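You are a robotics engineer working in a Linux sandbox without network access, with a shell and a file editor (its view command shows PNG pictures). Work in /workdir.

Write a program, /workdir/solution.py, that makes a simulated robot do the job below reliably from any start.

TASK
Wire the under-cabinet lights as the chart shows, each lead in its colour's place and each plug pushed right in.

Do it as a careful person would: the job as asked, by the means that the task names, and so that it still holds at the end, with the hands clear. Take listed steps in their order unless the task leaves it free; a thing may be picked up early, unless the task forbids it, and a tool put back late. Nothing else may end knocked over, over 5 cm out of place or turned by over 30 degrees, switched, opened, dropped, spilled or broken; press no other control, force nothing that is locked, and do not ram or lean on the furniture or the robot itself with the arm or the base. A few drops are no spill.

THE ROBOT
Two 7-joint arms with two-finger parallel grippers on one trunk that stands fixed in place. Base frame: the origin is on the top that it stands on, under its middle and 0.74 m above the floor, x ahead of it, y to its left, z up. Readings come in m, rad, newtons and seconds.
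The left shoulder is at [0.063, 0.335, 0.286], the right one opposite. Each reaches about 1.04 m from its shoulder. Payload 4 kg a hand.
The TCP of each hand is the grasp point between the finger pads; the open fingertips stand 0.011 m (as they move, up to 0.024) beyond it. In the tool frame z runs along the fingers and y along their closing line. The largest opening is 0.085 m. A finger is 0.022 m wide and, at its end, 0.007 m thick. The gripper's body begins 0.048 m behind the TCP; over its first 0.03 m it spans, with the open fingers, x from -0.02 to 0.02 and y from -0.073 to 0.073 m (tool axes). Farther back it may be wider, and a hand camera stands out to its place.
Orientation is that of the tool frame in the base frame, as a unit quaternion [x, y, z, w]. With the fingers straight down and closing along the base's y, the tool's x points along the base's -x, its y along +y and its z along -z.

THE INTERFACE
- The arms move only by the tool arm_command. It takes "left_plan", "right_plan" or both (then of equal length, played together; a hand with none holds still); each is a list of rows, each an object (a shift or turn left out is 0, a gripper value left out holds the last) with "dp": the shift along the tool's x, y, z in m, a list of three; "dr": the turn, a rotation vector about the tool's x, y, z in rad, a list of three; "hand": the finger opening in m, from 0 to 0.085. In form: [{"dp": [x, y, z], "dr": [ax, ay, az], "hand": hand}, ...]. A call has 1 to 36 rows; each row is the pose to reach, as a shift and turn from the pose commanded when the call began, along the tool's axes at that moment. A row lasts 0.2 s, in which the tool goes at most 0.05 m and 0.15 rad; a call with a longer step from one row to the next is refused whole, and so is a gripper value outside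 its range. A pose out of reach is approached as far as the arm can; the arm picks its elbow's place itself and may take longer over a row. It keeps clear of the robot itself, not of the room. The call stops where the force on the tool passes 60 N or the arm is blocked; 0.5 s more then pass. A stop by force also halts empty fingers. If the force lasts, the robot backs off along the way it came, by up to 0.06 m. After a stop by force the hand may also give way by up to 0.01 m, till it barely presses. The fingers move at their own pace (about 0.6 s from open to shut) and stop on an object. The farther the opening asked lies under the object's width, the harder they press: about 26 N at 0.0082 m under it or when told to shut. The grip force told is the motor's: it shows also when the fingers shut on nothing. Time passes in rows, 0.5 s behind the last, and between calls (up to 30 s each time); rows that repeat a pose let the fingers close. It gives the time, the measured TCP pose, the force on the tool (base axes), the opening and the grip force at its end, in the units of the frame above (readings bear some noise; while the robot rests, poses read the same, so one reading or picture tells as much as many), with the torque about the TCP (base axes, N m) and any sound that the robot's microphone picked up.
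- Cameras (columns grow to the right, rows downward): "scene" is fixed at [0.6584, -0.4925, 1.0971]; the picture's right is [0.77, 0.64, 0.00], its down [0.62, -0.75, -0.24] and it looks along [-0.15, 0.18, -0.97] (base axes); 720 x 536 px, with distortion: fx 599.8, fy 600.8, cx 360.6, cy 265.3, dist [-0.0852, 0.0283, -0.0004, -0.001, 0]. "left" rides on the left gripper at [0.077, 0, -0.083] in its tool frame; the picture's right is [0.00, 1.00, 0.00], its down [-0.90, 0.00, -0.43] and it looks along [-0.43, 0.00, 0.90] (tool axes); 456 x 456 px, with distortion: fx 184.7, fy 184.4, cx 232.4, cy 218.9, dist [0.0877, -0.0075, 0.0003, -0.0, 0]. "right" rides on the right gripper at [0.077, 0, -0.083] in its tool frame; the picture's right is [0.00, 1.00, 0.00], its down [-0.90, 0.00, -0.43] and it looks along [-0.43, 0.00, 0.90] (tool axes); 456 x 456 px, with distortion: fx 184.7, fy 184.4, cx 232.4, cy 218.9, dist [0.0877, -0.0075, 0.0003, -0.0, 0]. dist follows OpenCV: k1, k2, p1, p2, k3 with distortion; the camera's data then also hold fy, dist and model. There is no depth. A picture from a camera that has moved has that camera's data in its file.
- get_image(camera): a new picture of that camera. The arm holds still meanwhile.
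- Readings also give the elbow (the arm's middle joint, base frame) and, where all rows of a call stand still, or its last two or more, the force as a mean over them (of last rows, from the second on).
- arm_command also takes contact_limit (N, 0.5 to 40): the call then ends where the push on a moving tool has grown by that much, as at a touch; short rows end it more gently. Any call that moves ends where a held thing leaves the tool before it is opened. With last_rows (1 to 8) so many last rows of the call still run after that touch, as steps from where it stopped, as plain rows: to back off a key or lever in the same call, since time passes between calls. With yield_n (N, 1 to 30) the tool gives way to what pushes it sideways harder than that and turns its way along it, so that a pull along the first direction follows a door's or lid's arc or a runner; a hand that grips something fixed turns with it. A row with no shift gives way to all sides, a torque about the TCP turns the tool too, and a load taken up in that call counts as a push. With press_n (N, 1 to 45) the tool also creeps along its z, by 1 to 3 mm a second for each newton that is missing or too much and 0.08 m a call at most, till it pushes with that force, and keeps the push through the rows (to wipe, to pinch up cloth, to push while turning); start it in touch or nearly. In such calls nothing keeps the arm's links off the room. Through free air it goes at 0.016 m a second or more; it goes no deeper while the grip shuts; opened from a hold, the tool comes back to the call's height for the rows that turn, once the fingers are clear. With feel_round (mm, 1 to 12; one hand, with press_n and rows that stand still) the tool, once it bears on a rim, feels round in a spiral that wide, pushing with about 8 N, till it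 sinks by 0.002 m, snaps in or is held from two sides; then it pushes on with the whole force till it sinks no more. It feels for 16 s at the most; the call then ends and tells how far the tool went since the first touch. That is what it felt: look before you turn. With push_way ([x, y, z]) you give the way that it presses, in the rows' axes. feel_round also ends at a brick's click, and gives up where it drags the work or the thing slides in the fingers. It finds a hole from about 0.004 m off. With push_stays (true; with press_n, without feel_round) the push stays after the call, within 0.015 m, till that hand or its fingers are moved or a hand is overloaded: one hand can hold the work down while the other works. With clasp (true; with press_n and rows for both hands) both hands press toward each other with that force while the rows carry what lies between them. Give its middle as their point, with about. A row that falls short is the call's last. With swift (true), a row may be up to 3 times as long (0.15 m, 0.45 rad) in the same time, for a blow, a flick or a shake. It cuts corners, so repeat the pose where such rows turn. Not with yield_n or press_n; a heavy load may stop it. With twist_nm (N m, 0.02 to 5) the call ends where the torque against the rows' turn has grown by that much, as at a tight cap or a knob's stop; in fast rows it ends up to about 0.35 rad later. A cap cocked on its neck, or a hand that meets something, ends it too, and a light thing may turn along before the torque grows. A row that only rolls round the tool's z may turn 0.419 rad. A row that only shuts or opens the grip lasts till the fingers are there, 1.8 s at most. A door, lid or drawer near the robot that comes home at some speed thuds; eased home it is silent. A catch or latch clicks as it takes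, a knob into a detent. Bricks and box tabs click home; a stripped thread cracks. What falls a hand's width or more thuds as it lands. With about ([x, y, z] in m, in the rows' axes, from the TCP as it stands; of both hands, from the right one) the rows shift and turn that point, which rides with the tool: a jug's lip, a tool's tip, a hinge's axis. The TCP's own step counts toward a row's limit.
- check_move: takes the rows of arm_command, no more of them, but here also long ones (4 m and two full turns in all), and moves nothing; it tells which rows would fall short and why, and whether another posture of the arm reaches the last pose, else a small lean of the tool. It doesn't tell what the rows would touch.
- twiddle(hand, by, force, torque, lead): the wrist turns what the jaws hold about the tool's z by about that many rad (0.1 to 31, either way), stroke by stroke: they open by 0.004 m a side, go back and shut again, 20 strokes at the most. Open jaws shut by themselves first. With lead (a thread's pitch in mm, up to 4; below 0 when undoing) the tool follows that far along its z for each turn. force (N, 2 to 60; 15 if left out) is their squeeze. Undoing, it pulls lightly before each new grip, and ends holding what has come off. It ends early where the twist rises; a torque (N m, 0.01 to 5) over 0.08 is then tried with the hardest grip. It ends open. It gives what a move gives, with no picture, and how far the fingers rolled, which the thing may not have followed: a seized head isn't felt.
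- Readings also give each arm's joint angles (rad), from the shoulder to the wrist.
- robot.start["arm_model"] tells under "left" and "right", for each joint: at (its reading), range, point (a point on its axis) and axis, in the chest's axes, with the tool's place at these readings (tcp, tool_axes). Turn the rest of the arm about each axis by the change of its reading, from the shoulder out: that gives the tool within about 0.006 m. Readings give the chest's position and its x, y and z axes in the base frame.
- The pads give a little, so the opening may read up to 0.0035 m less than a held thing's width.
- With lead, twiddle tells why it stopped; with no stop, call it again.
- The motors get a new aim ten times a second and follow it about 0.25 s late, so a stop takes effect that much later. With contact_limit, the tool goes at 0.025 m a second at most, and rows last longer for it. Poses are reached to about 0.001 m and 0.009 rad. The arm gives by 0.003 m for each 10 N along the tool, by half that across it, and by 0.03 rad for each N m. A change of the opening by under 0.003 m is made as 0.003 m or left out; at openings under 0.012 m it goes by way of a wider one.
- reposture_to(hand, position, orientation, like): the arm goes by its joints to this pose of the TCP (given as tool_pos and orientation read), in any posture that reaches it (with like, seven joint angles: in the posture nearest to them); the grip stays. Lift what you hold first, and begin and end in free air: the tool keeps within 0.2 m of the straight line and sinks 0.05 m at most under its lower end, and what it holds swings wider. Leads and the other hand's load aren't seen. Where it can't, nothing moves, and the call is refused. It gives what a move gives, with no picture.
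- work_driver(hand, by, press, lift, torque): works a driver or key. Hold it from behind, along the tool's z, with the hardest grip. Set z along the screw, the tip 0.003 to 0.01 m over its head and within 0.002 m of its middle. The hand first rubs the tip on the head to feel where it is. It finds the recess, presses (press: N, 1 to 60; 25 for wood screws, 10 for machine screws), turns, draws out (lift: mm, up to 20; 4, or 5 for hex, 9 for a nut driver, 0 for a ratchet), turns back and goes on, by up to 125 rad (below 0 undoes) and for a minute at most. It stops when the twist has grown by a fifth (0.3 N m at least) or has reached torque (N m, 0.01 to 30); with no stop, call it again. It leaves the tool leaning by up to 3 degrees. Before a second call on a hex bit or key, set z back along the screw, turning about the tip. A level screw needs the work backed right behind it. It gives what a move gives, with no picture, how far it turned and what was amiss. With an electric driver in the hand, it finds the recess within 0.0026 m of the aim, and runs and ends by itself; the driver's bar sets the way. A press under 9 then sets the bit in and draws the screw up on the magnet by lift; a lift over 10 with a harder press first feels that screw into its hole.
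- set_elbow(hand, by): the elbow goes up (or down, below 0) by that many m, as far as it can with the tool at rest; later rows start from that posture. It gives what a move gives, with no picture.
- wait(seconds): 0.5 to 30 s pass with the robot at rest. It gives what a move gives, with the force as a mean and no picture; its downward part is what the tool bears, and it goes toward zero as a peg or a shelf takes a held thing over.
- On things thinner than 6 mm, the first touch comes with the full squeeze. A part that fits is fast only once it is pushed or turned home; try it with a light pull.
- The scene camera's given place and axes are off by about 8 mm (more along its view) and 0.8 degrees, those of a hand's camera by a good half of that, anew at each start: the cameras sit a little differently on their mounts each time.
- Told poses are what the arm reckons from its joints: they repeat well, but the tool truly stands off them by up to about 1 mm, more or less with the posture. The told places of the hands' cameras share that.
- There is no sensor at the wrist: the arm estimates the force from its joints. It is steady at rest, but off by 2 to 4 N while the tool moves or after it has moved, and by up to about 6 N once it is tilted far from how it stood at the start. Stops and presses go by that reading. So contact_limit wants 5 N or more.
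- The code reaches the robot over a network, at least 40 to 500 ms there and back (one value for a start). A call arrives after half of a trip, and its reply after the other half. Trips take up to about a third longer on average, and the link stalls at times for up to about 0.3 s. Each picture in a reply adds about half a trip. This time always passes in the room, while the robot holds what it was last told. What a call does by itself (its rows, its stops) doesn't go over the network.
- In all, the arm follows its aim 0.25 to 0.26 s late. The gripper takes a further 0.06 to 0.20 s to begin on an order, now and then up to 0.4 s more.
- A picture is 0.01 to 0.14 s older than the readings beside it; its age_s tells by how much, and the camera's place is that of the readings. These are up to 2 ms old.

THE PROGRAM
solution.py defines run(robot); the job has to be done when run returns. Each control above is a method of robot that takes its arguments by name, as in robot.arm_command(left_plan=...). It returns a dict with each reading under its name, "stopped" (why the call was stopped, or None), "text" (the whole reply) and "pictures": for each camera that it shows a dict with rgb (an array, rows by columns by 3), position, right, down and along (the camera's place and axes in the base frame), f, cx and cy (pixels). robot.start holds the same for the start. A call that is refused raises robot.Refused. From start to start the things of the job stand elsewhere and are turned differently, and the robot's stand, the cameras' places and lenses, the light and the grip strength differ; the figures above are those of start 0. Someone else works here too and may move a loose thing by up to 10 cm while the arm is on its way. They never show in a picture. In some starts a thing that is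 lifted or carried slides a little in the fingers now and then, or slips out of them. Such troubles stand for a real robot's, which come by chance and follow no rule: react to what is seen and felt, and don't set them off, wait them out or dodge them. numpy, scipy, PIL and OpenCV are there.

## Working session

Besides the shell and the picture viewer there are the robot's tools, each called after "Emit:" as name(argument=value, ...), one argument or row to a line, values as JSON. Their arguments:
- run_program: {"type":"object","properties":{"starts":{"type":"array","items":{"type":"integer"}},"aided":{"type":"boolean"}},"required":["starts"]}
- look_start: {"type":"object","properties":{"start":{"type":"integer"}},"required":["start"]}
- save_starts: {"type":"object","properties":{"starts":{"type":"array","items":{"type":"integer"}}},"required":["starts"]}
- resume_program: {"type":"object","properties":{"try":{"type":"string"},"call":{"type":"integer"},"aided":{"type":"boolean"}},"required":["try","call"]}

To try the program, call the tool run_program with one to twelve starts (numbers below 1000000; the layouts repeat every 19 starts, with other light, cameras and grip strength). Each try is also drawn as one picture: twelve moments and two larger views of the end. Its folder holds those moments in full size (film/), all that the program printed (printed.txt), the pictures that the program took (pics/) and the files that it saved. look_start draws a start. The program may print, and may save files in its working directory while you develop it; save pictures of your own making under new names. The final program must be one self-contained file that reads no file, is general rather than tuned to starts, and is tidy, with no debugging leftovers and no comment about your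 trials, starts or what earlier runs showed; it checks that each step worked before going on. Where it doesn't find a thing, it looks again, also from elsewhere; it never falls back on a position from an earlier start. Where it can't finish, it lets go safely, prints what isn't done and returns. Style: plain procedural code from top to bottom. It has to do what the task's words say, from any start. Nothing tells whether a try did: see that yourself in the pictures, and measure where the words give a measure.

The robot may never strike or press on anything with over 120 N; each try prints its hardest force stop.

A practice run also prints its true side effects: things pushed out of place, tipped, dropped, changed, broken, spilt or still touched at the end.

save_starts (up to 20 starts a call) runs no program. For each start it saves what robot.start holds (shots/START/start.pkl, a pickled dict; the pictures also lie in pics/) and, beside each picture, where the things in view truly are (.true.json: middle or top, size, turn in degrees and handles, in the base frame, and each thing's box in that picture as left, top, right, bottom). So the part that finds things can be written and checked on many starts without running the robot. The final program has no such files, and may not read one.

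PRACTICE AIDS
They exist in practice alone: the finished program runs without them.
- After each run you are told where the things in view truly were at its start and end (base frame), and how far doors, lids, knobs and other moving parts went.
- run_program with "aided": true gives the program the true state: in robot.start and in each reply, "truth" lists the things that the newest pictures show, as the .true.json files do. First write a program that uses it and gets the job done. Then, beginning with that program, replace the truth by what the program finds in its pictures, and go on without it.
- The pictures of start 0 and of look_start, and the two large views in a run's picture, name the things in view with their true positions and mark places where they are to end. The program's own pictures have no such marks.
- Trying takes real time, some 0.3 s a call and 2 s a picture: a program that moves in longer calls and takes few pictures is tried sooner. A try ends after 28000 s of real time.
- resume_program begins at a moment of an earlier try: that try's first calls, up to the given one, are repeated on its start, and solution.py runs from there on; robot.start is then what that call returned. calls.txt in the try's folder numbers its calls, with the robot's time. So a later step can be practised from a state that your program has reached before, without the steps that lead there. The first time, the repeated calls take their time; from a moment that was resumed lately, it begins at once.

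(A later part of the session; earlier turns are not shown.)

```bash
cd /workdir && cat src/40_leads.py; cat dbg.py
```

```text
# ---------------------------------------------------------------- finding plugs and following cables

CELL = 0.001
LEAD_PLANE = 0.006
WAYS = 48
STRIDE = 0.004
MISSING = 50.0


def colour_maps(colours, seen):
    """How white, blue and black each cell is (0 to 1), against the bench round it."""
    if not seen.any():
        return {colour: np.zeros(seen.shape, np.float32) for colour in CABLE_LENGTH}
    filled = np.where(seen[..., None], colours, np.median(colours[seen], axis=0))
    bench = cv2.medianBlur(np.clip(filled, 1, 255).astype(np.uint8), 61).astype(np.float32)
    red, _, blue = np.moveaxis(cv2.GaussianBlur(filled.astype(np.float32), (0, 0), 0.6) / bench, 2, 0)
    maps = {"white": np.clip((blue - 1.06) / 0.5, 0, 1) * np.clip((red - 0.62) / 0.2, 0, 1),
            "blue": np.clip((blue / red - 1.3) / 1.1, 0, 1) * np.clip((0.85 - red) / 0.15, 0, 1),
            "black": np.clip((0.8 - red) / 0.4, 0, 1) * np.clip((2.3 - blue / red) / 0.5, 0, 1)}
    maps["black"] *= 1 - cv2.dilate((maps["blue"] > 0.5).astype(np.uint8), np.ones((3, 3), np.uint8))
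    return {colour: (values * seen).astype(np.float32) for colour, values in maps.items()}


def plan_view(pictures, low, high, height=LEAD_PLANE):
    """A plan of what is in front of the rail between two corners (base x, y), each part from the nearest picture."""
    origin = np.array([low[0], low[1], height])
    shape = (round((high[1] - low[1]) / CELL), round((high[0] - low[0]) / CELL))
    points = plane(origin, [1, 0, 0], [0, 1, 0], shape, CELL)
    along, inward = rail_coordinates(state["rail"], points)
    bare = (inward < PLATE[2] - 0.002) | (along < PLATE[0] - 0.03) | (along > PLATE[1] + 0.03)
    bare &= np.hypot(points[..., 0] - SHOULDER[0], points[..., 1] - SHOULDER[1]) > 0.065
    view = {colour: np.zeros(shape, np.float32) for colour in CABLE_LENGTH}
    nearest, source = np.full(shape, np.inf), np.zeros(shape, np.uint8)
    for index, picture in enumerate(pictures):
        colours, seen = sample(picture, points)
        distance = np.where(seen & bare, np.linalg.norm(points - picture["position"], axis=2), np.inf)
        for colour, values in colour_maps(colours, seen & bare).items():
            view[colour] = np.where(distance < nearest, values, view[colour])
        source[distance < nearest] = index
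        nearest = np.minimum(nearest, distance)
    seen = np.isfinite(nearest)
    seams = cv2.morphologyEx(source, cv2.MORPH_GRADIENT, np.ones((15, 21), np.uint8)) > 0
    fixed, raised = ~bare, ~bare
    for name in state["seated"]:
        fixed |= (abs(along - SOCKETS[name]) < 0.01) & (inward > -0.04)
        raised |= np.hypot(along - SOCKETS[name], inward + 0.045) < 0.04
    loose = ((view["white"] > 0.35) | (view["blue"] > 0.35) | (view["black"] > 0.7)) & (inward > BENCH_EDGE + 0.006)
    _, labels, boxes, _ = cv2.connectedComponentsWithStats(cv2.dilate(loose.astype(np.uint8), np.ones((3, 3), np.uint8)))
    loose &= (boxes[:, 2:4].max(axis=1) * CELL > 0.035)[labels]
    bulky = cv2.morphologyEx(loose.astype(np.uint8), cv2.MORPH_OPEN, cv2.getStructuringElement(cv2.MORPH_ELLIPSE, (11, 11)))
    masks = {"fixed": fixed, "wired": fixed, "clutter": fixed | loose, "bulky": fixed | bulky,
             "tall": fixed | bulky | (loose & raised)}
    view.update({name: mask.astype(np.float32) for name, mask in masks.items()})
    return dict(view, origin=origin[:2], seen=seen, seams=seams, pictures=pictures)


def bench_picture(robot):
    """A picture of the hand's camera in which the seated plugs count as hidden."""
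    picture = hand_picture(robot)
    for name in state["seated"]:
        picture = without(picture, [on_rail(state["rail"], SOCKETS[name] + x, y, SOCKET_Z + z)
                                    for x in (-0.008, 0.008) for y in (0.0, -0.03) for z in (-0.005, 0.006)])
    return picture


def read(view, values, points):
    """A map's values at points of the bench; 0 outside."""
    cells = ((np.asarray(points)[..., :2] - view["origin"]) / CELL).astype(np.float32)
    flat = cv2.remap(values, cells.reshape(-1, cells.shape[-2], 2), None, cv2.INTER_LINEAR)
    return flat.reshape(cells.shape[:-1])


def area(view, values, centre, heading, along, across):
    """How much (mm2) a map shows in a rectangle, whose bounds are given in mm from a lying thing."""
    ahead, aside = np.mgrid[min(along):max(along) + 0.1, min(across):max(across) + 0.1].reshape(2, -1) * 0.001
    return read(view, values, centre + np.outer(ahead, level(heading)[:2])
                + np.outer(aside, level(heading + np.pi / 2)[:2])).sum()


def half_width(along):
    """A plug's outline with the start of its cable; the bright pin is left out."""
    return np.interp(along, [-PLUG_HALF - 0.0005, -PLUG_HALF, -BODY_HALF - 0.001, -BODY_HALF - 0.0005,
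                             BODY_HALF + 0.0005, BODY_HALF + 0.001],
                     [0.0018, 0.0028, 0.0036, PLUG_RADIUS, PLUG_RADIUS, -0.002])


def plug_shape(along, across):
    """The outline as a soft mask, and the patch over which it is compared."""
    shape = np.clip((half_width(along) - abs(across)) / 0.002 + 0.5, 0, 1)
    patch = (along > -0.031) & (along < 0.02) & (abs(across) < np.maximum(half_width(along) + 0.0035, 0.007))
    return shape, patch & ~((along > BODY_HALF + 0.001) & (abs(across) < 0.0028))


def likeness(covariance, variance, shape_variance):
    """The correlation with the outline, lessened where the contrast is weak."""
    return covariance / np.sqrt((variance + 0.012) * shape_variance)


def settle_plug(view, colour, centre, heading):
    """The nearby pose at which the plug's outline fits best; a faint body, such as a stain, scores less."""
    across, along = np.mgrid[-0.012:0.0121:CELL, -0.032:0.0211:CELL]
    shape, patch = plug_shape(along, across)
    along, across, shape = along[patch], across[patch], shape[patch] - shape[patch].mean()

    def misfit(values):
        ahead, aside = level(values[2] / 15)[:2], level(values[2] / 15 + np.pi / 2)[:2]
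        found = read(view, view[colour], values[:2] * CELL + np.outer(along, ahead) + np.outer(across, aside))
        return -likeness(np.mean(found * shape), found.var(), shape.var())

    start = np.r_[np.asarray(centre[:2]) / CELL, heading * 15]
    fit = minimize(misfit, start, method="Nelder-Mead",
                   options={"initial_simplex": start + np.vstack([np.zeros(3), np.eye(3)]), "xatol": 0.05, "fatol": 1e-3})
    centre, heading = fit.x[:2] * CELL, wrap(fit.x[2] / 15)
    filled = area(view, view[colour], centre, heading, (-11, 11), (-4, 4)) / (23 * 9)
    return {"colour": colour, "centre": centre, "heading": heading, "score": -fit.fun - max(0.0, 0.9 - filled)}


def find_plugs(view, colour, least=0.6):
    """All that looks like a loose plug of this colour, best first; one body may come up pointing both ways."""
    values = view[colour]
    y, x = np.mgrid[-0.033:0.0331:CELL, -0.033:0.0331:CELL]
    headings = np.arange(24) * np.pi / 12
    scores = []
    for heading in headings:
        shape, patch = plug_shape(x * np.cos(heading) + y * np.sin(heading), y * np.cos(heading) - x * np.sin(heading))
        weight = (patch / patch.sum()).astype(np.float32)
        mean, square, covariance = (
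            cv2.filter2D(source, -1, kernel.astype(np.float32), borderType=cv2.BORDER_CONSTANT)
            for source, kernel in ((values, weight), (values ** 2, weight), (values, weight * (shape - shape[patch].mean()))))
        scores.append(likeness(covariance, np.maximum(square - mean ** 2, 0), shape[patch].var()))
    scores = np.array(scores)
    tops = (scores > least - 0.05) & (scores == maximum_filter(scores, (7, 13, 13), mode=("wrap", "nearest", "nearest")))
    found = sorted(zip(scores[tops], *np.nonzero(tops)), reverse=True)[:40]
    fitted = [settle_plug(view, colour, view["origin"] + CELL * np.array([column, row]), headings[way])
              for _, way, row, column in found]
    plugs = []
    for plug in sorted(fitted, key=lambda plug: -plug["score"]):
        rivals = [other for other in plugs if same_body(plug, other)]
        reverse = len(rivals) == 1 and abs(wrap(plug["heading"] - rivals[0]["heading"])) > 2.6
        if plug["score"] > least and (not rivals or (reverse and plug["score"] > rivals[0]["score"] - 0.12)):
            plugs.append(dict(plug, reversed=reverse))
    return plugs


def same_body(plug, other):
    if "socket" in plug or "socket" in other:
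        return plug.get("socket") == other.get("socket")
    offset = other["centre"] - plug["centre"]
    ahead = level(plug["heading"])[:2]
    return abs(offset @ ahead) < 0.02 and abs(offset[0] * ahead[1] - offset[1] * ahead[0]) < 0.0105


def cable_costs(view, colour):
    """For each direction and cell, how little it looks as if a cable of this colour ran through (0 to 3)."""
    values = view[colour]
    y, x = np.mgrid[-7:8, -7:8]
    ridges = []
    for heading in np.arange(WAYS // 2) * 2 * np.pi / WAYS:
        along, across = x * np.cos(heading) + y * np.sin(heading), y * np.cos(heading) - x * np.sin(heading)
        kernel = np.exp(-0.5 * (along / 3.0) ** 2 - 0.5 * (across / 0.7) ** 2).astype(np.float32)
        ridges.append(cv2.filter2D(values, -1, kernel / kernel.sum()))
    ridges = np.array(ridges)
    costs = 1 - ridges / np.maximum(maximum_filter(ridges.max(axis=0), 5), 0.4)
    costs += 2 * np.clip((costs - 0.7) / 0.3, 0, 1)
    covered = maximum_filter(np.max([view[other] for other in CABLE_LENGTH if other != colour], axis=0), 3)
    most = np.minimum(np.where(view["seams"], 1.0, 3.0), np.interp(covered, [0.2, 0.6, 1.0], [3.0, 0.8, 0.5]))
    most = np.where(minimum_filter(view["seen"], 5), most, 0.6)
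    return np.clip(costs, 0.5 * view["bulky"], most).astype(np.float32)


def mark_taken(view, costs, cable):
    """Note a wired cable in the plan, and make it dear for another way to run along it."""
    cells = np.rint((cable - view["origin"]) / CELL).astype(int)
    for start, end in zip(cells, cells[1:]):
        way = round(np.arctan2(*(end - start)[::-1]) * WAYS / (2 * np.pi))
        column, row = np.maximum((start + end) // 2 - 3, 0)
        view["wired"][row + 1:row + 6, column + 1:column + 6] = 1
        for near in np.arange(way - 3, way + 4) % (WAYS // 2):
            patch = costs[near, row:row + 7, column:column + 7]
            patch[:] = np.maximum(patch, 0.6)


def follow_cable(view, costs, plug, others):
    """The cheapest smooth way from plug to each of the others, as (cost, points); and the points as far as the cable
    can be seen at all. A way should have a cable's length, but seems shorter where the cable is curled up."""
    length = CABLE_LENGTH[plug["colour"]]
    vectors = np.array([level(way * 2 * np.pi / WAYS)[:2] for way in range(WAYS)])
    aside, bend = (grid.ravel() for grid in np.mgrid[-3:4, -3:4])
    place = cable_end(plug) + np.outer(aside * CELL, level(plug["heading"] + np.pi / 2)[:2])
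    way = (round((plug["heading"] + np.pi) * WAYS / (2 * np.pi)) + bend) % WAYS
    cost = 0.05 * (aside ** 2 + bend ** 2)
    history = []
    best = [(np.inf, 0, 0)] * len(others)
    farthest = (np.inf, 0, 0)
    bends = np.arange(-3, 4)
    for step in range(int((length + 0.05) / STRIDE)):
        parent = np.repeat(np.arange(len(cost)), len(bends))
        bend = np.tile(bends, len(cost))
        way = (way[parent] + bend) % WAYS
        place = place[parent] + STRIDE * vectors[way]
        column, row = np.rint((place - view["origin"]) / CELL).astype(int).T
        inside = (row >= 0) & (row < costs.shape[1]) & (column >= 0) & (column < costs.shape[2])
        cost = cost[parent] + 0.08 * bend ** 2 + np.where(
            inside, costs[way % (WAYS // 2), row * inside, column * inside], 0.6)
        order = np.argsort(cost)
        order = order[cost[order] < cost[order[0]] + 20]
        keys = ((row[order] + 500) // 2 * 2000 + (column[order] + 500) // 2) * WAYS + way[order]
        keep = order[np.sort(np.unique(keys, return_index=True)[1])][:6000]
        place, way, cost = place[keep], way[keep], cost[keep]
        history.append((place, parent[keep]))
        excess = (step + 1) * STRIDE - length
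        if excess < 0:
            farthest = min(farthest, (cost[0] - 0.4 * step, step, 0))
        misfit = (excess / 0.01) ** 2 if excess > 0 else min((excess / 0.012) ** 2, 8 - 50 * excess)
        for index, other in enumerate(others if excess > -0.55 * length else []):
            total = (cost + np.sum((place - cable_end(other)) ** 2, axis=1) / 0.004 ** 2
                     + 8 * (1 - vectors[way] @ level(other["heading"])[:2]) + misfit)
            best[index] = min(best[index], (total.min(), step, total.argmin()))
    ways = []
    for total, step, index in best + [farthest]:
        points = []
        for place, parent in history[step::-1]:
            points.append(place[index])
            index = parent[index]
        ways.append((total, np.array(points[::-1])))
    return ways[:-1], ways[-1][1]


def cable_end(plug):
    return plug["centre"] - PLUG_HALF * level(plug["heading"])[:2]


def seated_plug(view, name, colour):
    """A plug in its socket, where the plan shows it: it stands higher than the bench."""
    heading = state["rail"][2] + np.pi / 2
    end = socket_place(state["rail"], name) - (SEATED_OUT + PLUG_HALF) * level(heading)
    eye = min((picture["position"] for picture in view["pictures"]), key=lambda eye: np.linalg.norm(eye - end))
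    end = eye + (end - eye) * (eye[2] - LEAD_PLANE) / (eye[2] - end[2])
    return {"colour": colour, "centre": (end + PLUG_HALF * level(heading))[:2], "heading": heading, "score": 0.9,
            "reversed": False, "socket": name}


def loose_costs(view, colour, sockets=()):
    """The cable costs, with the leads that are already wired made dear, but for those in these sockets."""
    costs = cable_costs(view, colour)
    for shade, *names in CHART:
        if shade == colour and set(names) <= state["seated"] - set(sockets):
            first, second = (seated_plug(view, name, colour) for name in names)
            cost, cable = follow_cable(view, costs, first, [second])[0][0]
            if cost < MISSING:
                mark_taken(view, costs, cable)
    return costs


def far_end(plug):
    """Where the other plug would be if it lay at the last point seen of this plug's cable."""
    cable = plug["cable"][::-1]
    ahead = unit(cable[0] - cable[3])
    return {"colour": plug["colour"], "cable": cable, "centre": cable[0] + PLUG_HALF * ahead,
            "heading": np.arctan2(ahead[1], ahead[0])}


def hangs(plug):
    """Whether the plug's cable goes out of sight over the bench's edge."""
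    return rail_coordinates(state["rail"], plug["cable"][-1])[1] < BENCH_EDGE + 0.02


def stray_cable(view, colour):
    """One end of the longest loose cable of this colour, found without its plugs; None if there is none."""
    costs = loose_costs(view, colour)
    likely = ((costs.min(axis=0) < 0.1) * view["clutter"]).astype(np.float32)
    seeds = likely * cv2.blur(likely, (31, 31))
    ends = []
    for _ in range(4):
        row, column = np.unravel_index(seeds.argmax(), seeds.shape)
        heading = costs[:, row, column].argmin() * 2 * np.pi / WAYS
        end = {"colour": colour, "heading": heading,
               "centre": view["origin"] + CELL * np.array([column, row]) + 2 * PLUG_HALF * level(heading)[:2]}
        cv2.circle(seeds, (int(column), int(row)), 20, 0, -1)
        for _ in range(2):
            cable = follow_cable(view, costs, end, [])[1]
            if len(cable) > 3:
                end = far_end(dict(end, cable=cable))
                cv2.polylines(seeds, [np.rint((cable - view["origin"]) / CELL).astype(np.int32)], False, 0, 11)
        if len(cable) * STRIDE > 0.4 * CABLE_LENGTH[colour]:
            ends.append(end)
    return max(ends, key=lambda end: len(end["cable"]), default=None)


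def find_links(view, colour, sockets):
    """All that may be a lead, as (cost, plug, plug), cheapest first; and all plugs, loose or in these sockets.

    A plug's "cable" holds the points of its cable, from the plug on."""
    plugs = [seated_plug(view, name, colour) for name in sockets] + find_plugs(view, colour)[:16]
    costs = loose_costs(view, colour, sockets)
    links = []
    for index, plug in enumerate(plugs):
        if plug["reversed"] or plug["score"] < 0.7:
            continue
        others = [other for other in plugs[index + 1:] if not same_body(plug, other)]
        ways, plug["cable"] = follow_cable(view, costs, plug, others)
        links += [(cost + 40 * (1.8 - plug["score"] - other["score"]),
                   dict(plug, cable=cable), dict(other, cable=cable[::-1]))
                  for other, (cost, cable) in zip(others, ways)]
    links = sorted((link for link in links if link[0] < MISSING), key=lambda link: link[0])
    return links, [plug for plug in plugs if "cable" in plug]


def sockets_of(link):
    return {plug["socket"] for plug in link[1:] if "socket" in plug}


def best_set(links, count):
    """The cheapest choice of count links that share no plug; a lead left out has its cost, too."""
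    best = (MISSING * count, [])
    for index, link in enumerate(links):
        if count == 0 or count * link[0] >= best[0]:
            break
        rest = [other for other in links[index + 1:]
                if not any(same_body(mine, theirs) for mine in link[1:] for theirs in other[1:])]
        cost, chosen = best_set(rest, count - 1)
        if link[0] + cost < best[0]:
            best = (link[0] + cost, [link] + chosen)
    return best




# ======== development logging (not part of the final program)
import time as _time, sys as _sys
import os as _os
_log = None if _os.environ.get("OFFLINE") else open("log.txt", "w")
_n = {"call": 0, "view": 0}
def _p(*a):
    if _log: print(*a, file=_log, flush=True)
def _r(x, k=1000): return np.round(np.asarray(x, float) * k, 1).tolist()
class _Robot:
    def __init__(self, robot): self._r = robot
    def __getattr__(self, name):
        f = getattr(self._r, name)
        if not callable(f) or name == "Refused": return f
        def g(**kw):
            r = f(**kw); _n["call"] += 1
            if r.get("t", 0) > 1500: raise RuntimeError("time cap")
            if r.get("truth"): _n["truth"] = r["truth"]
            if name != "get_image":
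                extra = [l for l in r["text"].split("\n") if l and not l.startswith(("t:", "left_", "right_", "chest", "truth", "right joints", "left joints"))]
                fr = _sys._getframe(1)
                while fr.f_code.co_name in ("command", "move", "set_fingers", "listen") or fr.f_code.co_name.startswith("_"): fr = fr.f_back
                _p(f"  #{_n['call']} t={r['t']:.0f} {fr.f_code.co_name}", _r(r["right_tool_pos"]), "F", r["right_wrist_force"], "o", r["right_opening"], r["right_grip_force"], "q3", r["right_joint angles"][2], *[e[:90] for e in extra])
            return r
        return g
def _mosaic(view, k=1):
    G = plane(np.r_[view["origin"], LEAD_PLANE], [1, 0, 0], [0, 1, 0], (view["seen"].shape[0] * k, view["seen"].shape[1] * k), CELL / k)
    P = view["pictures"]; C = [sample(p, G) for p in P]
    d = np.stack([np.linalg.norm(G - p["position"], axis=2) + 10 * ~c[1] for p, c in zip(P, C)])
    M = np.take_along_axis(np.stack([c[0] for c in C]), d.argmin(0)[None, ..., None], 0)[0]
    return np.ascontiguousarray((M * 150 / np.median(M[..., 1])).clip(0, 255).astype(np.uint8)[::-1])
def _px(view, p, k=1):
    c = (np.asarray(p)[:2] - view["origin"]) / CELL
    return int(round(c[0] * k)), int(round(view["seen"].shape[0] * k - 1 - c[1] * k))
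def _arrow(im, view, p, k=1, col=(255, 0, 255)):
    a = level(p["heading"])[:2]
    cv2.arrowedLine(im, _px(view, p["centre"] - 0.023 * a, k), _px(view, p["centre"] + 0.023 * a, k), col, 1, cv2.LINE_AA, tipLength=0.2)
def _save(name, im, text):
    _n["view"] += 1
    cv2.putText(im, f"#{_n['call']} " + text, (3, im.shape[0] - 5), 0, 0.4, (255, 255, 0), 1)
    cv2.imwrite(f"v{_n['view']:02d}_{name}.jpg", im[..., ::-1], [1, 92])
def _keep(view):
    import pickle
    pics = [{k: (cv2.imencode(".png", v)[1] if k in ("rgb", "clear") else v) for k, v in p.items()} for p in view["pictures"]]
    pickle.dump((pics, view["origin"], view["seen"].shape, {k: v for k, v in state.items() if k not in ("reply", "view")}, _n["call"]), open(f"v{_n['view']:02d}.pkl", "wb"))
def _wrap(name):
    def deco(after):
        f = globals().get(name)
        if f is None or not _log: return
        def _g(*a, **kw):
            t = _time.process_time(); out = f(*a, **kw); after(out, _time.process_time() - t, *a, **kw); return out
        globals()[name] = _g
    return deco
@_wrap("measure_rail")
def _a(out, dt, *a): _p("CAL", out[0].round(5).tolist(), out[1].round(5).tolist(), out[2])
def _step(c): _n["s"] = _n.get("s", "") + c
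@_wrap("doubt")
def _a(out, dt, view, colour, names): _p("DOUBT", names, round(out, 1)); _step("M" if out > 12 else "")
@_wrap("find_links")
def _a(out, dt, view, colour, sockets):
    im = _mosaic(view); links, plugs = out; count = open_lines(colour)[0]
    count += len(sockets) > len(open_lines(colour)[1]); leads = best_set(links, count)[1]
    for p in plugs:
        if not any(same_body(p, o) for l in leads for o in l[1:]):
            _arrow(im, view, p, 1, (0, 255, 0))
            if "socket" in p:
                for q in p["cable"][::2]: cv2.circle(im, _px(view, q), 0, (0, 255, 0), 1)
    for cost, a, b in leads:
        for q in a["cable"][::2]: cv2.circle(im, _px(view, q), 0, (255, 0, 0), 1)
        _arrow(im, view, a); _arrow(im, view, b)
    text = f"{colour} {count} {sockets} " + " ".join(f"{l[0]:.0f}({l[1]['score']:.2f},{l[2]['score']:.2f})" for l in leads)
    _save("survey", im, text); _keep(view); _p("LEADS", _n["view"], text, f"{dt:.1f}s")
@_wrap("look_closely")
def _a(out, dt, robot, plug, flip):
    fit, view = out; im = _mosaic(view, 2)
    _arrow(im, view, plug, 2, (0, 255, 255))
    if fit: _arrow(im, view, fit, 2)
    text = f"{fit['score']:.2f} c{plan_grip(view, fit)[0]:.0f}/{plan_grip(state['view'], plug)[0]:.0f} {_r(plan_grip(view, fit)[1:])}" if fit else "gone"
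    _save("close", im, text); _keep(view)
    if not fit: _step("g")
    _p("CLOSE", _n["view"], text, _r(plug["centre"]), round(np.degrees(plug["heading"])), fit and _r(fit["centre"] - plug["centre"]))
@_wrap("pick_up")
def _a(out, dt, robot, view, plug, socket):
    _p("PICK", socket, out and (np.degrees([out["flip"], out["pitch"], out["roll"]]).round().tolist(), _r(out["offset"]))); _step("" if out else "p")
@_wrap("put_down")
def _a(out, dt, *a): _p("PUTDOWN"); _step("v")
@_wrap("carry")
def _a(out, dt, *a): _step("" if out else "h")
@_wrap("rock_home")
def _a(out, dt, *a): _step("R" if out else "r")
@_wrap("push_in")
def _a(out, dt, robot, hold, socket): _p("PUSH", socket, out, _r(socket_place(state["rail"], socket))); _step("+" if out else "x")
@_wrap("next_move")
def _a(out, dt, *a): _step("" if out[1] else "?")
@_wrap("plan_pull")
def _a(out, dt, view, plug, least):
    centre = plug["centre"]
    _step("c" if least < 0.04 else "f")
    if out:
        im = _mosaic(view); tip = out[0] + FINGER_END * out[1][:, 2]
        cv2.arrowedLine(im, _px(view, tip), _px(view, tip + out[2]), (255, 0, 0), 1, cv2.LINE_AA); cv2.circle(im, _px(view, centre), 9, (255, 0, 255), 1)
        _save("pull", im, "pull")
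    _p("PULL", _n["view"], out and (_r(out[0]), _r(out[2])))
@_wrap("haul_in")
def _a(out, dt, *a): _step("H"); _p("HAUL")
@_wrap("stray_cable")
def _a(out, dt, *a): _step("s" if out else ""); _p("STRAY", out and len(out["cable"]), f"{dt:.1f}s")
@_wrap("look_at_sockets")
def _a(out, dt, robot): _step("|"); _p("SOCKETS", {k: round(float(v) * 1000, 1) for k, v in out.items()}, "seated", len(state["seated"]), "pops", state["pops"], state["doubtful"])
@_wrap("reseat")
def _a(out, dt, robot, socket, gap, only): _step("d" if out else "e"); _p("RESEAT", socket, gap, only, out, socket in state["seated"])
_run = run
def run(robot):
    r = _Robot(robot)
    try:
        _run(r)
        if "view" in state: survey(r, "splitter 2", 0); _save("survey", _mosaic(state["view"]), "last"); _keep(state["view"])
    finally:
        print("STEPS", _n.get("s")); _p("STEPS", _n.get("s"))
```

```bash
cd /workdir && ls; ls runs 2>/dev/null | tail -30; cat common.py
```

```text
ba.py
base.py
build.sh
cal0.pkl
cal7.pkl
common.py
dbg.py
e1.py
ed.py
exp1.py
exp2.py
exp3.py
exp4.py
exp5.py
exp6.py
mkresume.py
pics
resume_state.py
runs
shots
smoke.py
solution.py
src
src_v1
src_v2
src_v3
src_v4
src_v5
start0
t_1.py
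t_aim.py
t_b.py
t_cal.py
t_cal2.py
t_ch.py
t_cr.py
t_cr2.py
t_cr3.py
t_det.py
t_doubt.py
t_f.py
t_g.py
t_l.py
t_lay.py
t_margin.py
t_mos.py
t_p.py
t_pull.py
t_push.py
t_r.py
t_reg.py
t_s.py
t_seq.py
t_st.py
t_tr.py
t_w2.py
t_x.py
v
020_start40
021_start45
022_start52
023_start52
024_start52
025_start58
025_start60
025_start63
025_start64
025_start65
025_start68
025_start69
025_start70
025_start71
025_start72
025_start74
025_start75
026_start70
027_start76
027_start78
027_start80
027_start81
027_start83
027_start84
027_start85
027_start86
027_start88
027_start90
027_start91
027_start92
import os; os.environ['OFFLINE']='1'
import pickle, json, numpy as np, cv2
def load(s): return pickle.load(open(f'/workdir/shots/{s}/start.pkl','rb'))
def truth(s,c='scene'): return json.load(open(f'/workdir/shots/{s}/pics/000_{c}.true.json'))['things']
def project(cam,P):
    P=np.asarray(P,float); d=P-np.asarray(cam['position'])
    z=d@np.asarray(cam['along']); x=d@np.asarray(cam['right'])/z; y=d@np.asarray(cam['down'])/z
    k1,k2,p1,p2,k3=cam['dist']; r2=x*x+y*y; g=1+r2*(k1+r2*(k2+r2*k3))
    return np.stack([cam['cx']+cam['f']*(x*g+2*p1*x*y+p2*(r2+2*x*x)),cam['cy']+cam['fy']*(y*g+p1*(r2+2*y*y)+2*p2*x*y)],-1)
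def ortho(cam,z,x0,x1,y0,y1,res):
    X,Y=np.meshgrid(np.arange(x0,x1,res),np.arange(y1,y0,-res))
    uv=project(cam,np.stack([X,Y,X*0+z],-1)).astype(np.float32)
    return cv2.remap(cam['rgb'],uv[...,0],uv[...,1],cv2.INTER_CUBIC)
def loadpic(path):
    cam=json.load(open(path[:-4]+'.json')); cam={k:(np.array(v) if isinstance(v,list) else v) for k,v in cam.items()}
    cam['rgb']=cv2.imread(path)[...,::-1].copy(); return cam
def save(p,im): cv2.imwrite(p,np.ascontiguousarray(im[...,::-1]) if im.ndim==3 else im)
def sheet(files,out,cols=3,scale=1.0,crop=None):
    ims=[]
    for f in files:
        im=cv2.imread(f)
        if crop: im=im[crop[1]:crop[3],crop[0]:crop[2]]
        im=cv2.resize(im,None,fx=scale,fy=scale,interpolation=cv2.INTER_CUBIC)
        cv2.putText(im,f.split('/')[-1][:-4],(4,14),0,0.45,(0,255,255),1); ims.append(im)
    h=max(i.shape[0] for i in ims); w=max(i.shape[1] for i in ims)
    ims=[cv2.copyMakeBorder(i,0,h-i.shape[0],0,w-i.shape[1],0) for i in ims]
    while len(ims)%cols: ims.append(ims[0]*0)
    cv2.imwrite(out,np.vstack([np.hstack(ims[k:k+cols]) for k in range(0,len(ims),cols)]))
def ortho_y(cam,y,x0,x1,z0,z1,res):
    X,Z=np.meshgrid(np.arange(x0,x1,res),np.arange(z1,z0,-res))
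    uv=project(cam,np.stack([X,X*0+y,Z],-1)).astype(np.float32)
    return cv2.remap(cam['rgb'],uv[...,0],uv[...,1],cv2.INTER_CUBIC)
def ray(cam,uv):
    K=np.array([[cam['f'],0,cam['cx']],[0,cam['fy'],cam['cy']],[0,0,1]])
    n=cv2.undistortPointsIter(np.asarray(uv,float).reshape(-1,1,2),K,np.asarray(cam['dist'],float),None,None,(3,50,1e-9)).reshape(-1,2)
    d=n[:,:1]*cam['right']+n[:,1:]*cam['down']+cam['along']
    return d/np.linalg.norm(d,axis=1,keepdims=True)
def tri(obs):
    A=np.zeros((3,3));b=np.zeros(3)
    for cam,uv in obs:
        d=ray(cam,uv)[0]; M=np.eye(3)-np.outer(d,d); A+=M; b+=M@cam['position']
    return np.linalg.solve(A,b)
from scipy.spatial.transform import Rotation as Rot
def fix(cam,e):
    c=dict(cam); M=np.stack([cam['right'],cam['down'],cam['along']],1)
    c['position']=cam['position']+M@e[:3]; M=M@Rot.from_rotvec(e[3:6]).as_matrix()
    c['right'],c['down'],c['along']=M.T
    return c
def grid(im,x0,y1,res,step=0.01,lab=1):
    im=np.ascontiguousarray(im)
    for x in np.arange(np.ceil(x0/step)*step,x0+im.shape[1]*res,step):
        u=int(round((x-x0)/res)); cv2.line(im,(u,0),(u,8),(255,255,0),1)
        if round(x/step)%lab==0: cv2.putText(im,f'{x*1000:.0f}',(u-10,20),0,0.35,(255,255,0),1)
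    for y in np.arange(np.floor(y1/step)*step,y1-im.shape[0]*res,-step):
        v=int(round((y1-y)/res)); cv2.line(im,(0,v),(8,v),(255,255,0),1)
        if round(y/step)%lab==0: cv2.putText(im,f'{y*1000:.0f}',(10,v+4),0,0.35,(255,255,0),1)
    return im
def br(im,g=1.7): return np.clip(im*g,0,255).astype(np.uint8)
import glob,re
def handpic(path,err,opening=0.024):
    import solution as S
    p=loadpic(path)
    M=np.stack([p['right'],p['down'],p['along']],1)
    T=np.array([[0,1,0],[-0.903,0,-0.43],[-0.43,0,0.903]]).T
    axes=M@T.T; place=p['position']-axes@S.CAMERA_IN_TOOL
    p['clear']=np.ones(p['rgb'].shape[:2],np.uint8); q=S.without_gripper(S.corrected(p,np.array(err)),place,axes,opening); q['tool']=(place,axes); return q
def scenepic(path):
    p=loadpic(path); p['clear']=np.ones(p['rgb'].shape[:2],np.uint8); return p
def mosaic(view):
    import solution as S
    G=S.plane(np.r_[view['origin'],S.LEAD_PLANE],[1,0,0],[0,1,0],view['seen'].shape,0.001)
    P=view['pictures']; C=[S.sample(p,G) for p in P]
    dist=np.stack([np.linalg.norm(G-p['position'],axis=2)+10*~c[1] for p,c in zip(P,C)])
    k=dist.argmin(0); M=np.take_along_axis(np.stack([c[0] for c in C]),k[None,...,None],0)[0]
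    M=M*150/np.median(M[...,1])
    return np.ascontiguousarray(M.clip(0,255).astype(np.uint8)[::-1])
def px(view,p,k=1): 
    c=(np.asarray(p)[:2]-view['origin'])/0.001
    return int(round((c[0]+.5)*k)),int(round((view['seen'].shape[0]-0.5-c[1])*k))
def mapimg(view): return np.ascontiguousarray((np.stack([view['black'],view['white'],view['blue']],-1)*255).astype(np.uint8)[::-1])
def drawplug(im,view,p,col=(255,0,255),k=1):
    import solution as S
    a=S.level(p['heading'])[:2]
    cv2.arrowedLine(im,px(view,p['centre']-0.023*a,k),px(view,p['centre']+0.023*a,k),col,1,cv2.LINE_AA,tipLength=0.2)
    cv2.putText(im,f"{p['score']*100:.0f}",px(view,p['centre']+[0,0.009*(1 if a[0]>0 else -2)],k),0,0.36,col,1)
def runcal(d):
    for l in open(d+'/printed.txt'):
        if l.startswith('CAL'):
            a=re.findall(r'\[[^\]]*\]',l); return np.array(eval(a[0])),np.array(eval(a[1]))
def rightpics(d): return sorted(glob.glob(d+'/pics/*right.png'))
def lasts(n,out='v/a.png',scale=0.8,cols=2):
    ds=sorted(glob.glob(f'runs/{n:03d}_*'),key=lambda d:int(d.split('start')[1])); ims=[]
    for d in ds:
        im=cv2.resize(cv2.imread(sorted(glob.glob(d+'/*survey.jpg'))[-1]),None,fx=scale,fy=scale,interpolation=cv2.INTER_AREA)
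        cv2.putText(im,d.split('_')[1],(4,16),0,0.55,(0,255,255),2); ims.append(im)
    while len(ims)%cols: ims.append(ims[0]*0)
    cv2.imwrite(out,np.vstack([np.hstack(ims[k:k+cols]) for k in range(0,len(ims),cols)]))
def loadview(path, height=None):
    import solution as S
    pics,origin,shape,st,call=pickle.load(open(path,'rb'))
    S.state.update(st)
    P=[{k:(cv2.imdecode(v,-1) if k in('rgb','clear') else v) for k,v in p.items()} for p in pics]
    return S.plan_view(P,origin,origin+np.array(shape[::-1])*0.001)
def runstate(d):
    import solution as S
    l=[x for x in open(d+'/log.txt') if x.startswith('CAL')][0]; a=re.findall(r'\[[^\]]*\]',l)
    S.state.update({'rail':np.array(eval(a[0])),'camera error':np.array(eval(a[1])),'seated':set()})
def picat(d,call):
    import solution as S
    return handpic(glob.glob(f'{d}/pics/*{call:03d}_right.png')[0],S.state['camera error'])
def picat(d,call):
    import solution as S
    calls=[int(l.split()[0]) for l in open(d+'/calls.txt') if 'get_image' in l]
    files=sorted((f for f in glob.glob(d+'/pics/*.png') if '/000_' not in f),key=lambda f:int(f.split('/')[-1].split('_')[0]))
    return handpic(files[calls.index(call)],S.state['camera error'])
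def show(d,nums,out='v/a.png',crop=None,cols=2):
    ims=[]
    for n in nums:
        f=glob.glob(f'runs/{d}/v{n:02d}_*.jpg')[0]; im=cv2.imread(f)
        if crop and im.shape[1]>500: im=np.hstack([im[:,crop[0]:crop[1]]])
        cv2.putText(im,f'v{n}',(3,14),0,0.5,(0,255,255),2); ims.append(im)
    h=max(i.shape[0] for i in ims); rows=[[]]; W=1600
    for im in ims:
        if sum(i.shape[1] for i in rows[-1])+im.shape[1]>W: rows.append([])
        rows[-1].append(cv2.copyMakeBorder(im,0,h-im.shape[0],0,2,0))
    rows=[np.hstack(r) for r in rows]; W=max(r.shape[1] for r in rows)
    cv2.imwrite(out,np.vstack([cv2.copyMakeBorder(r,0,0,0,W-r.shape[1],0) for r in rows]))
```

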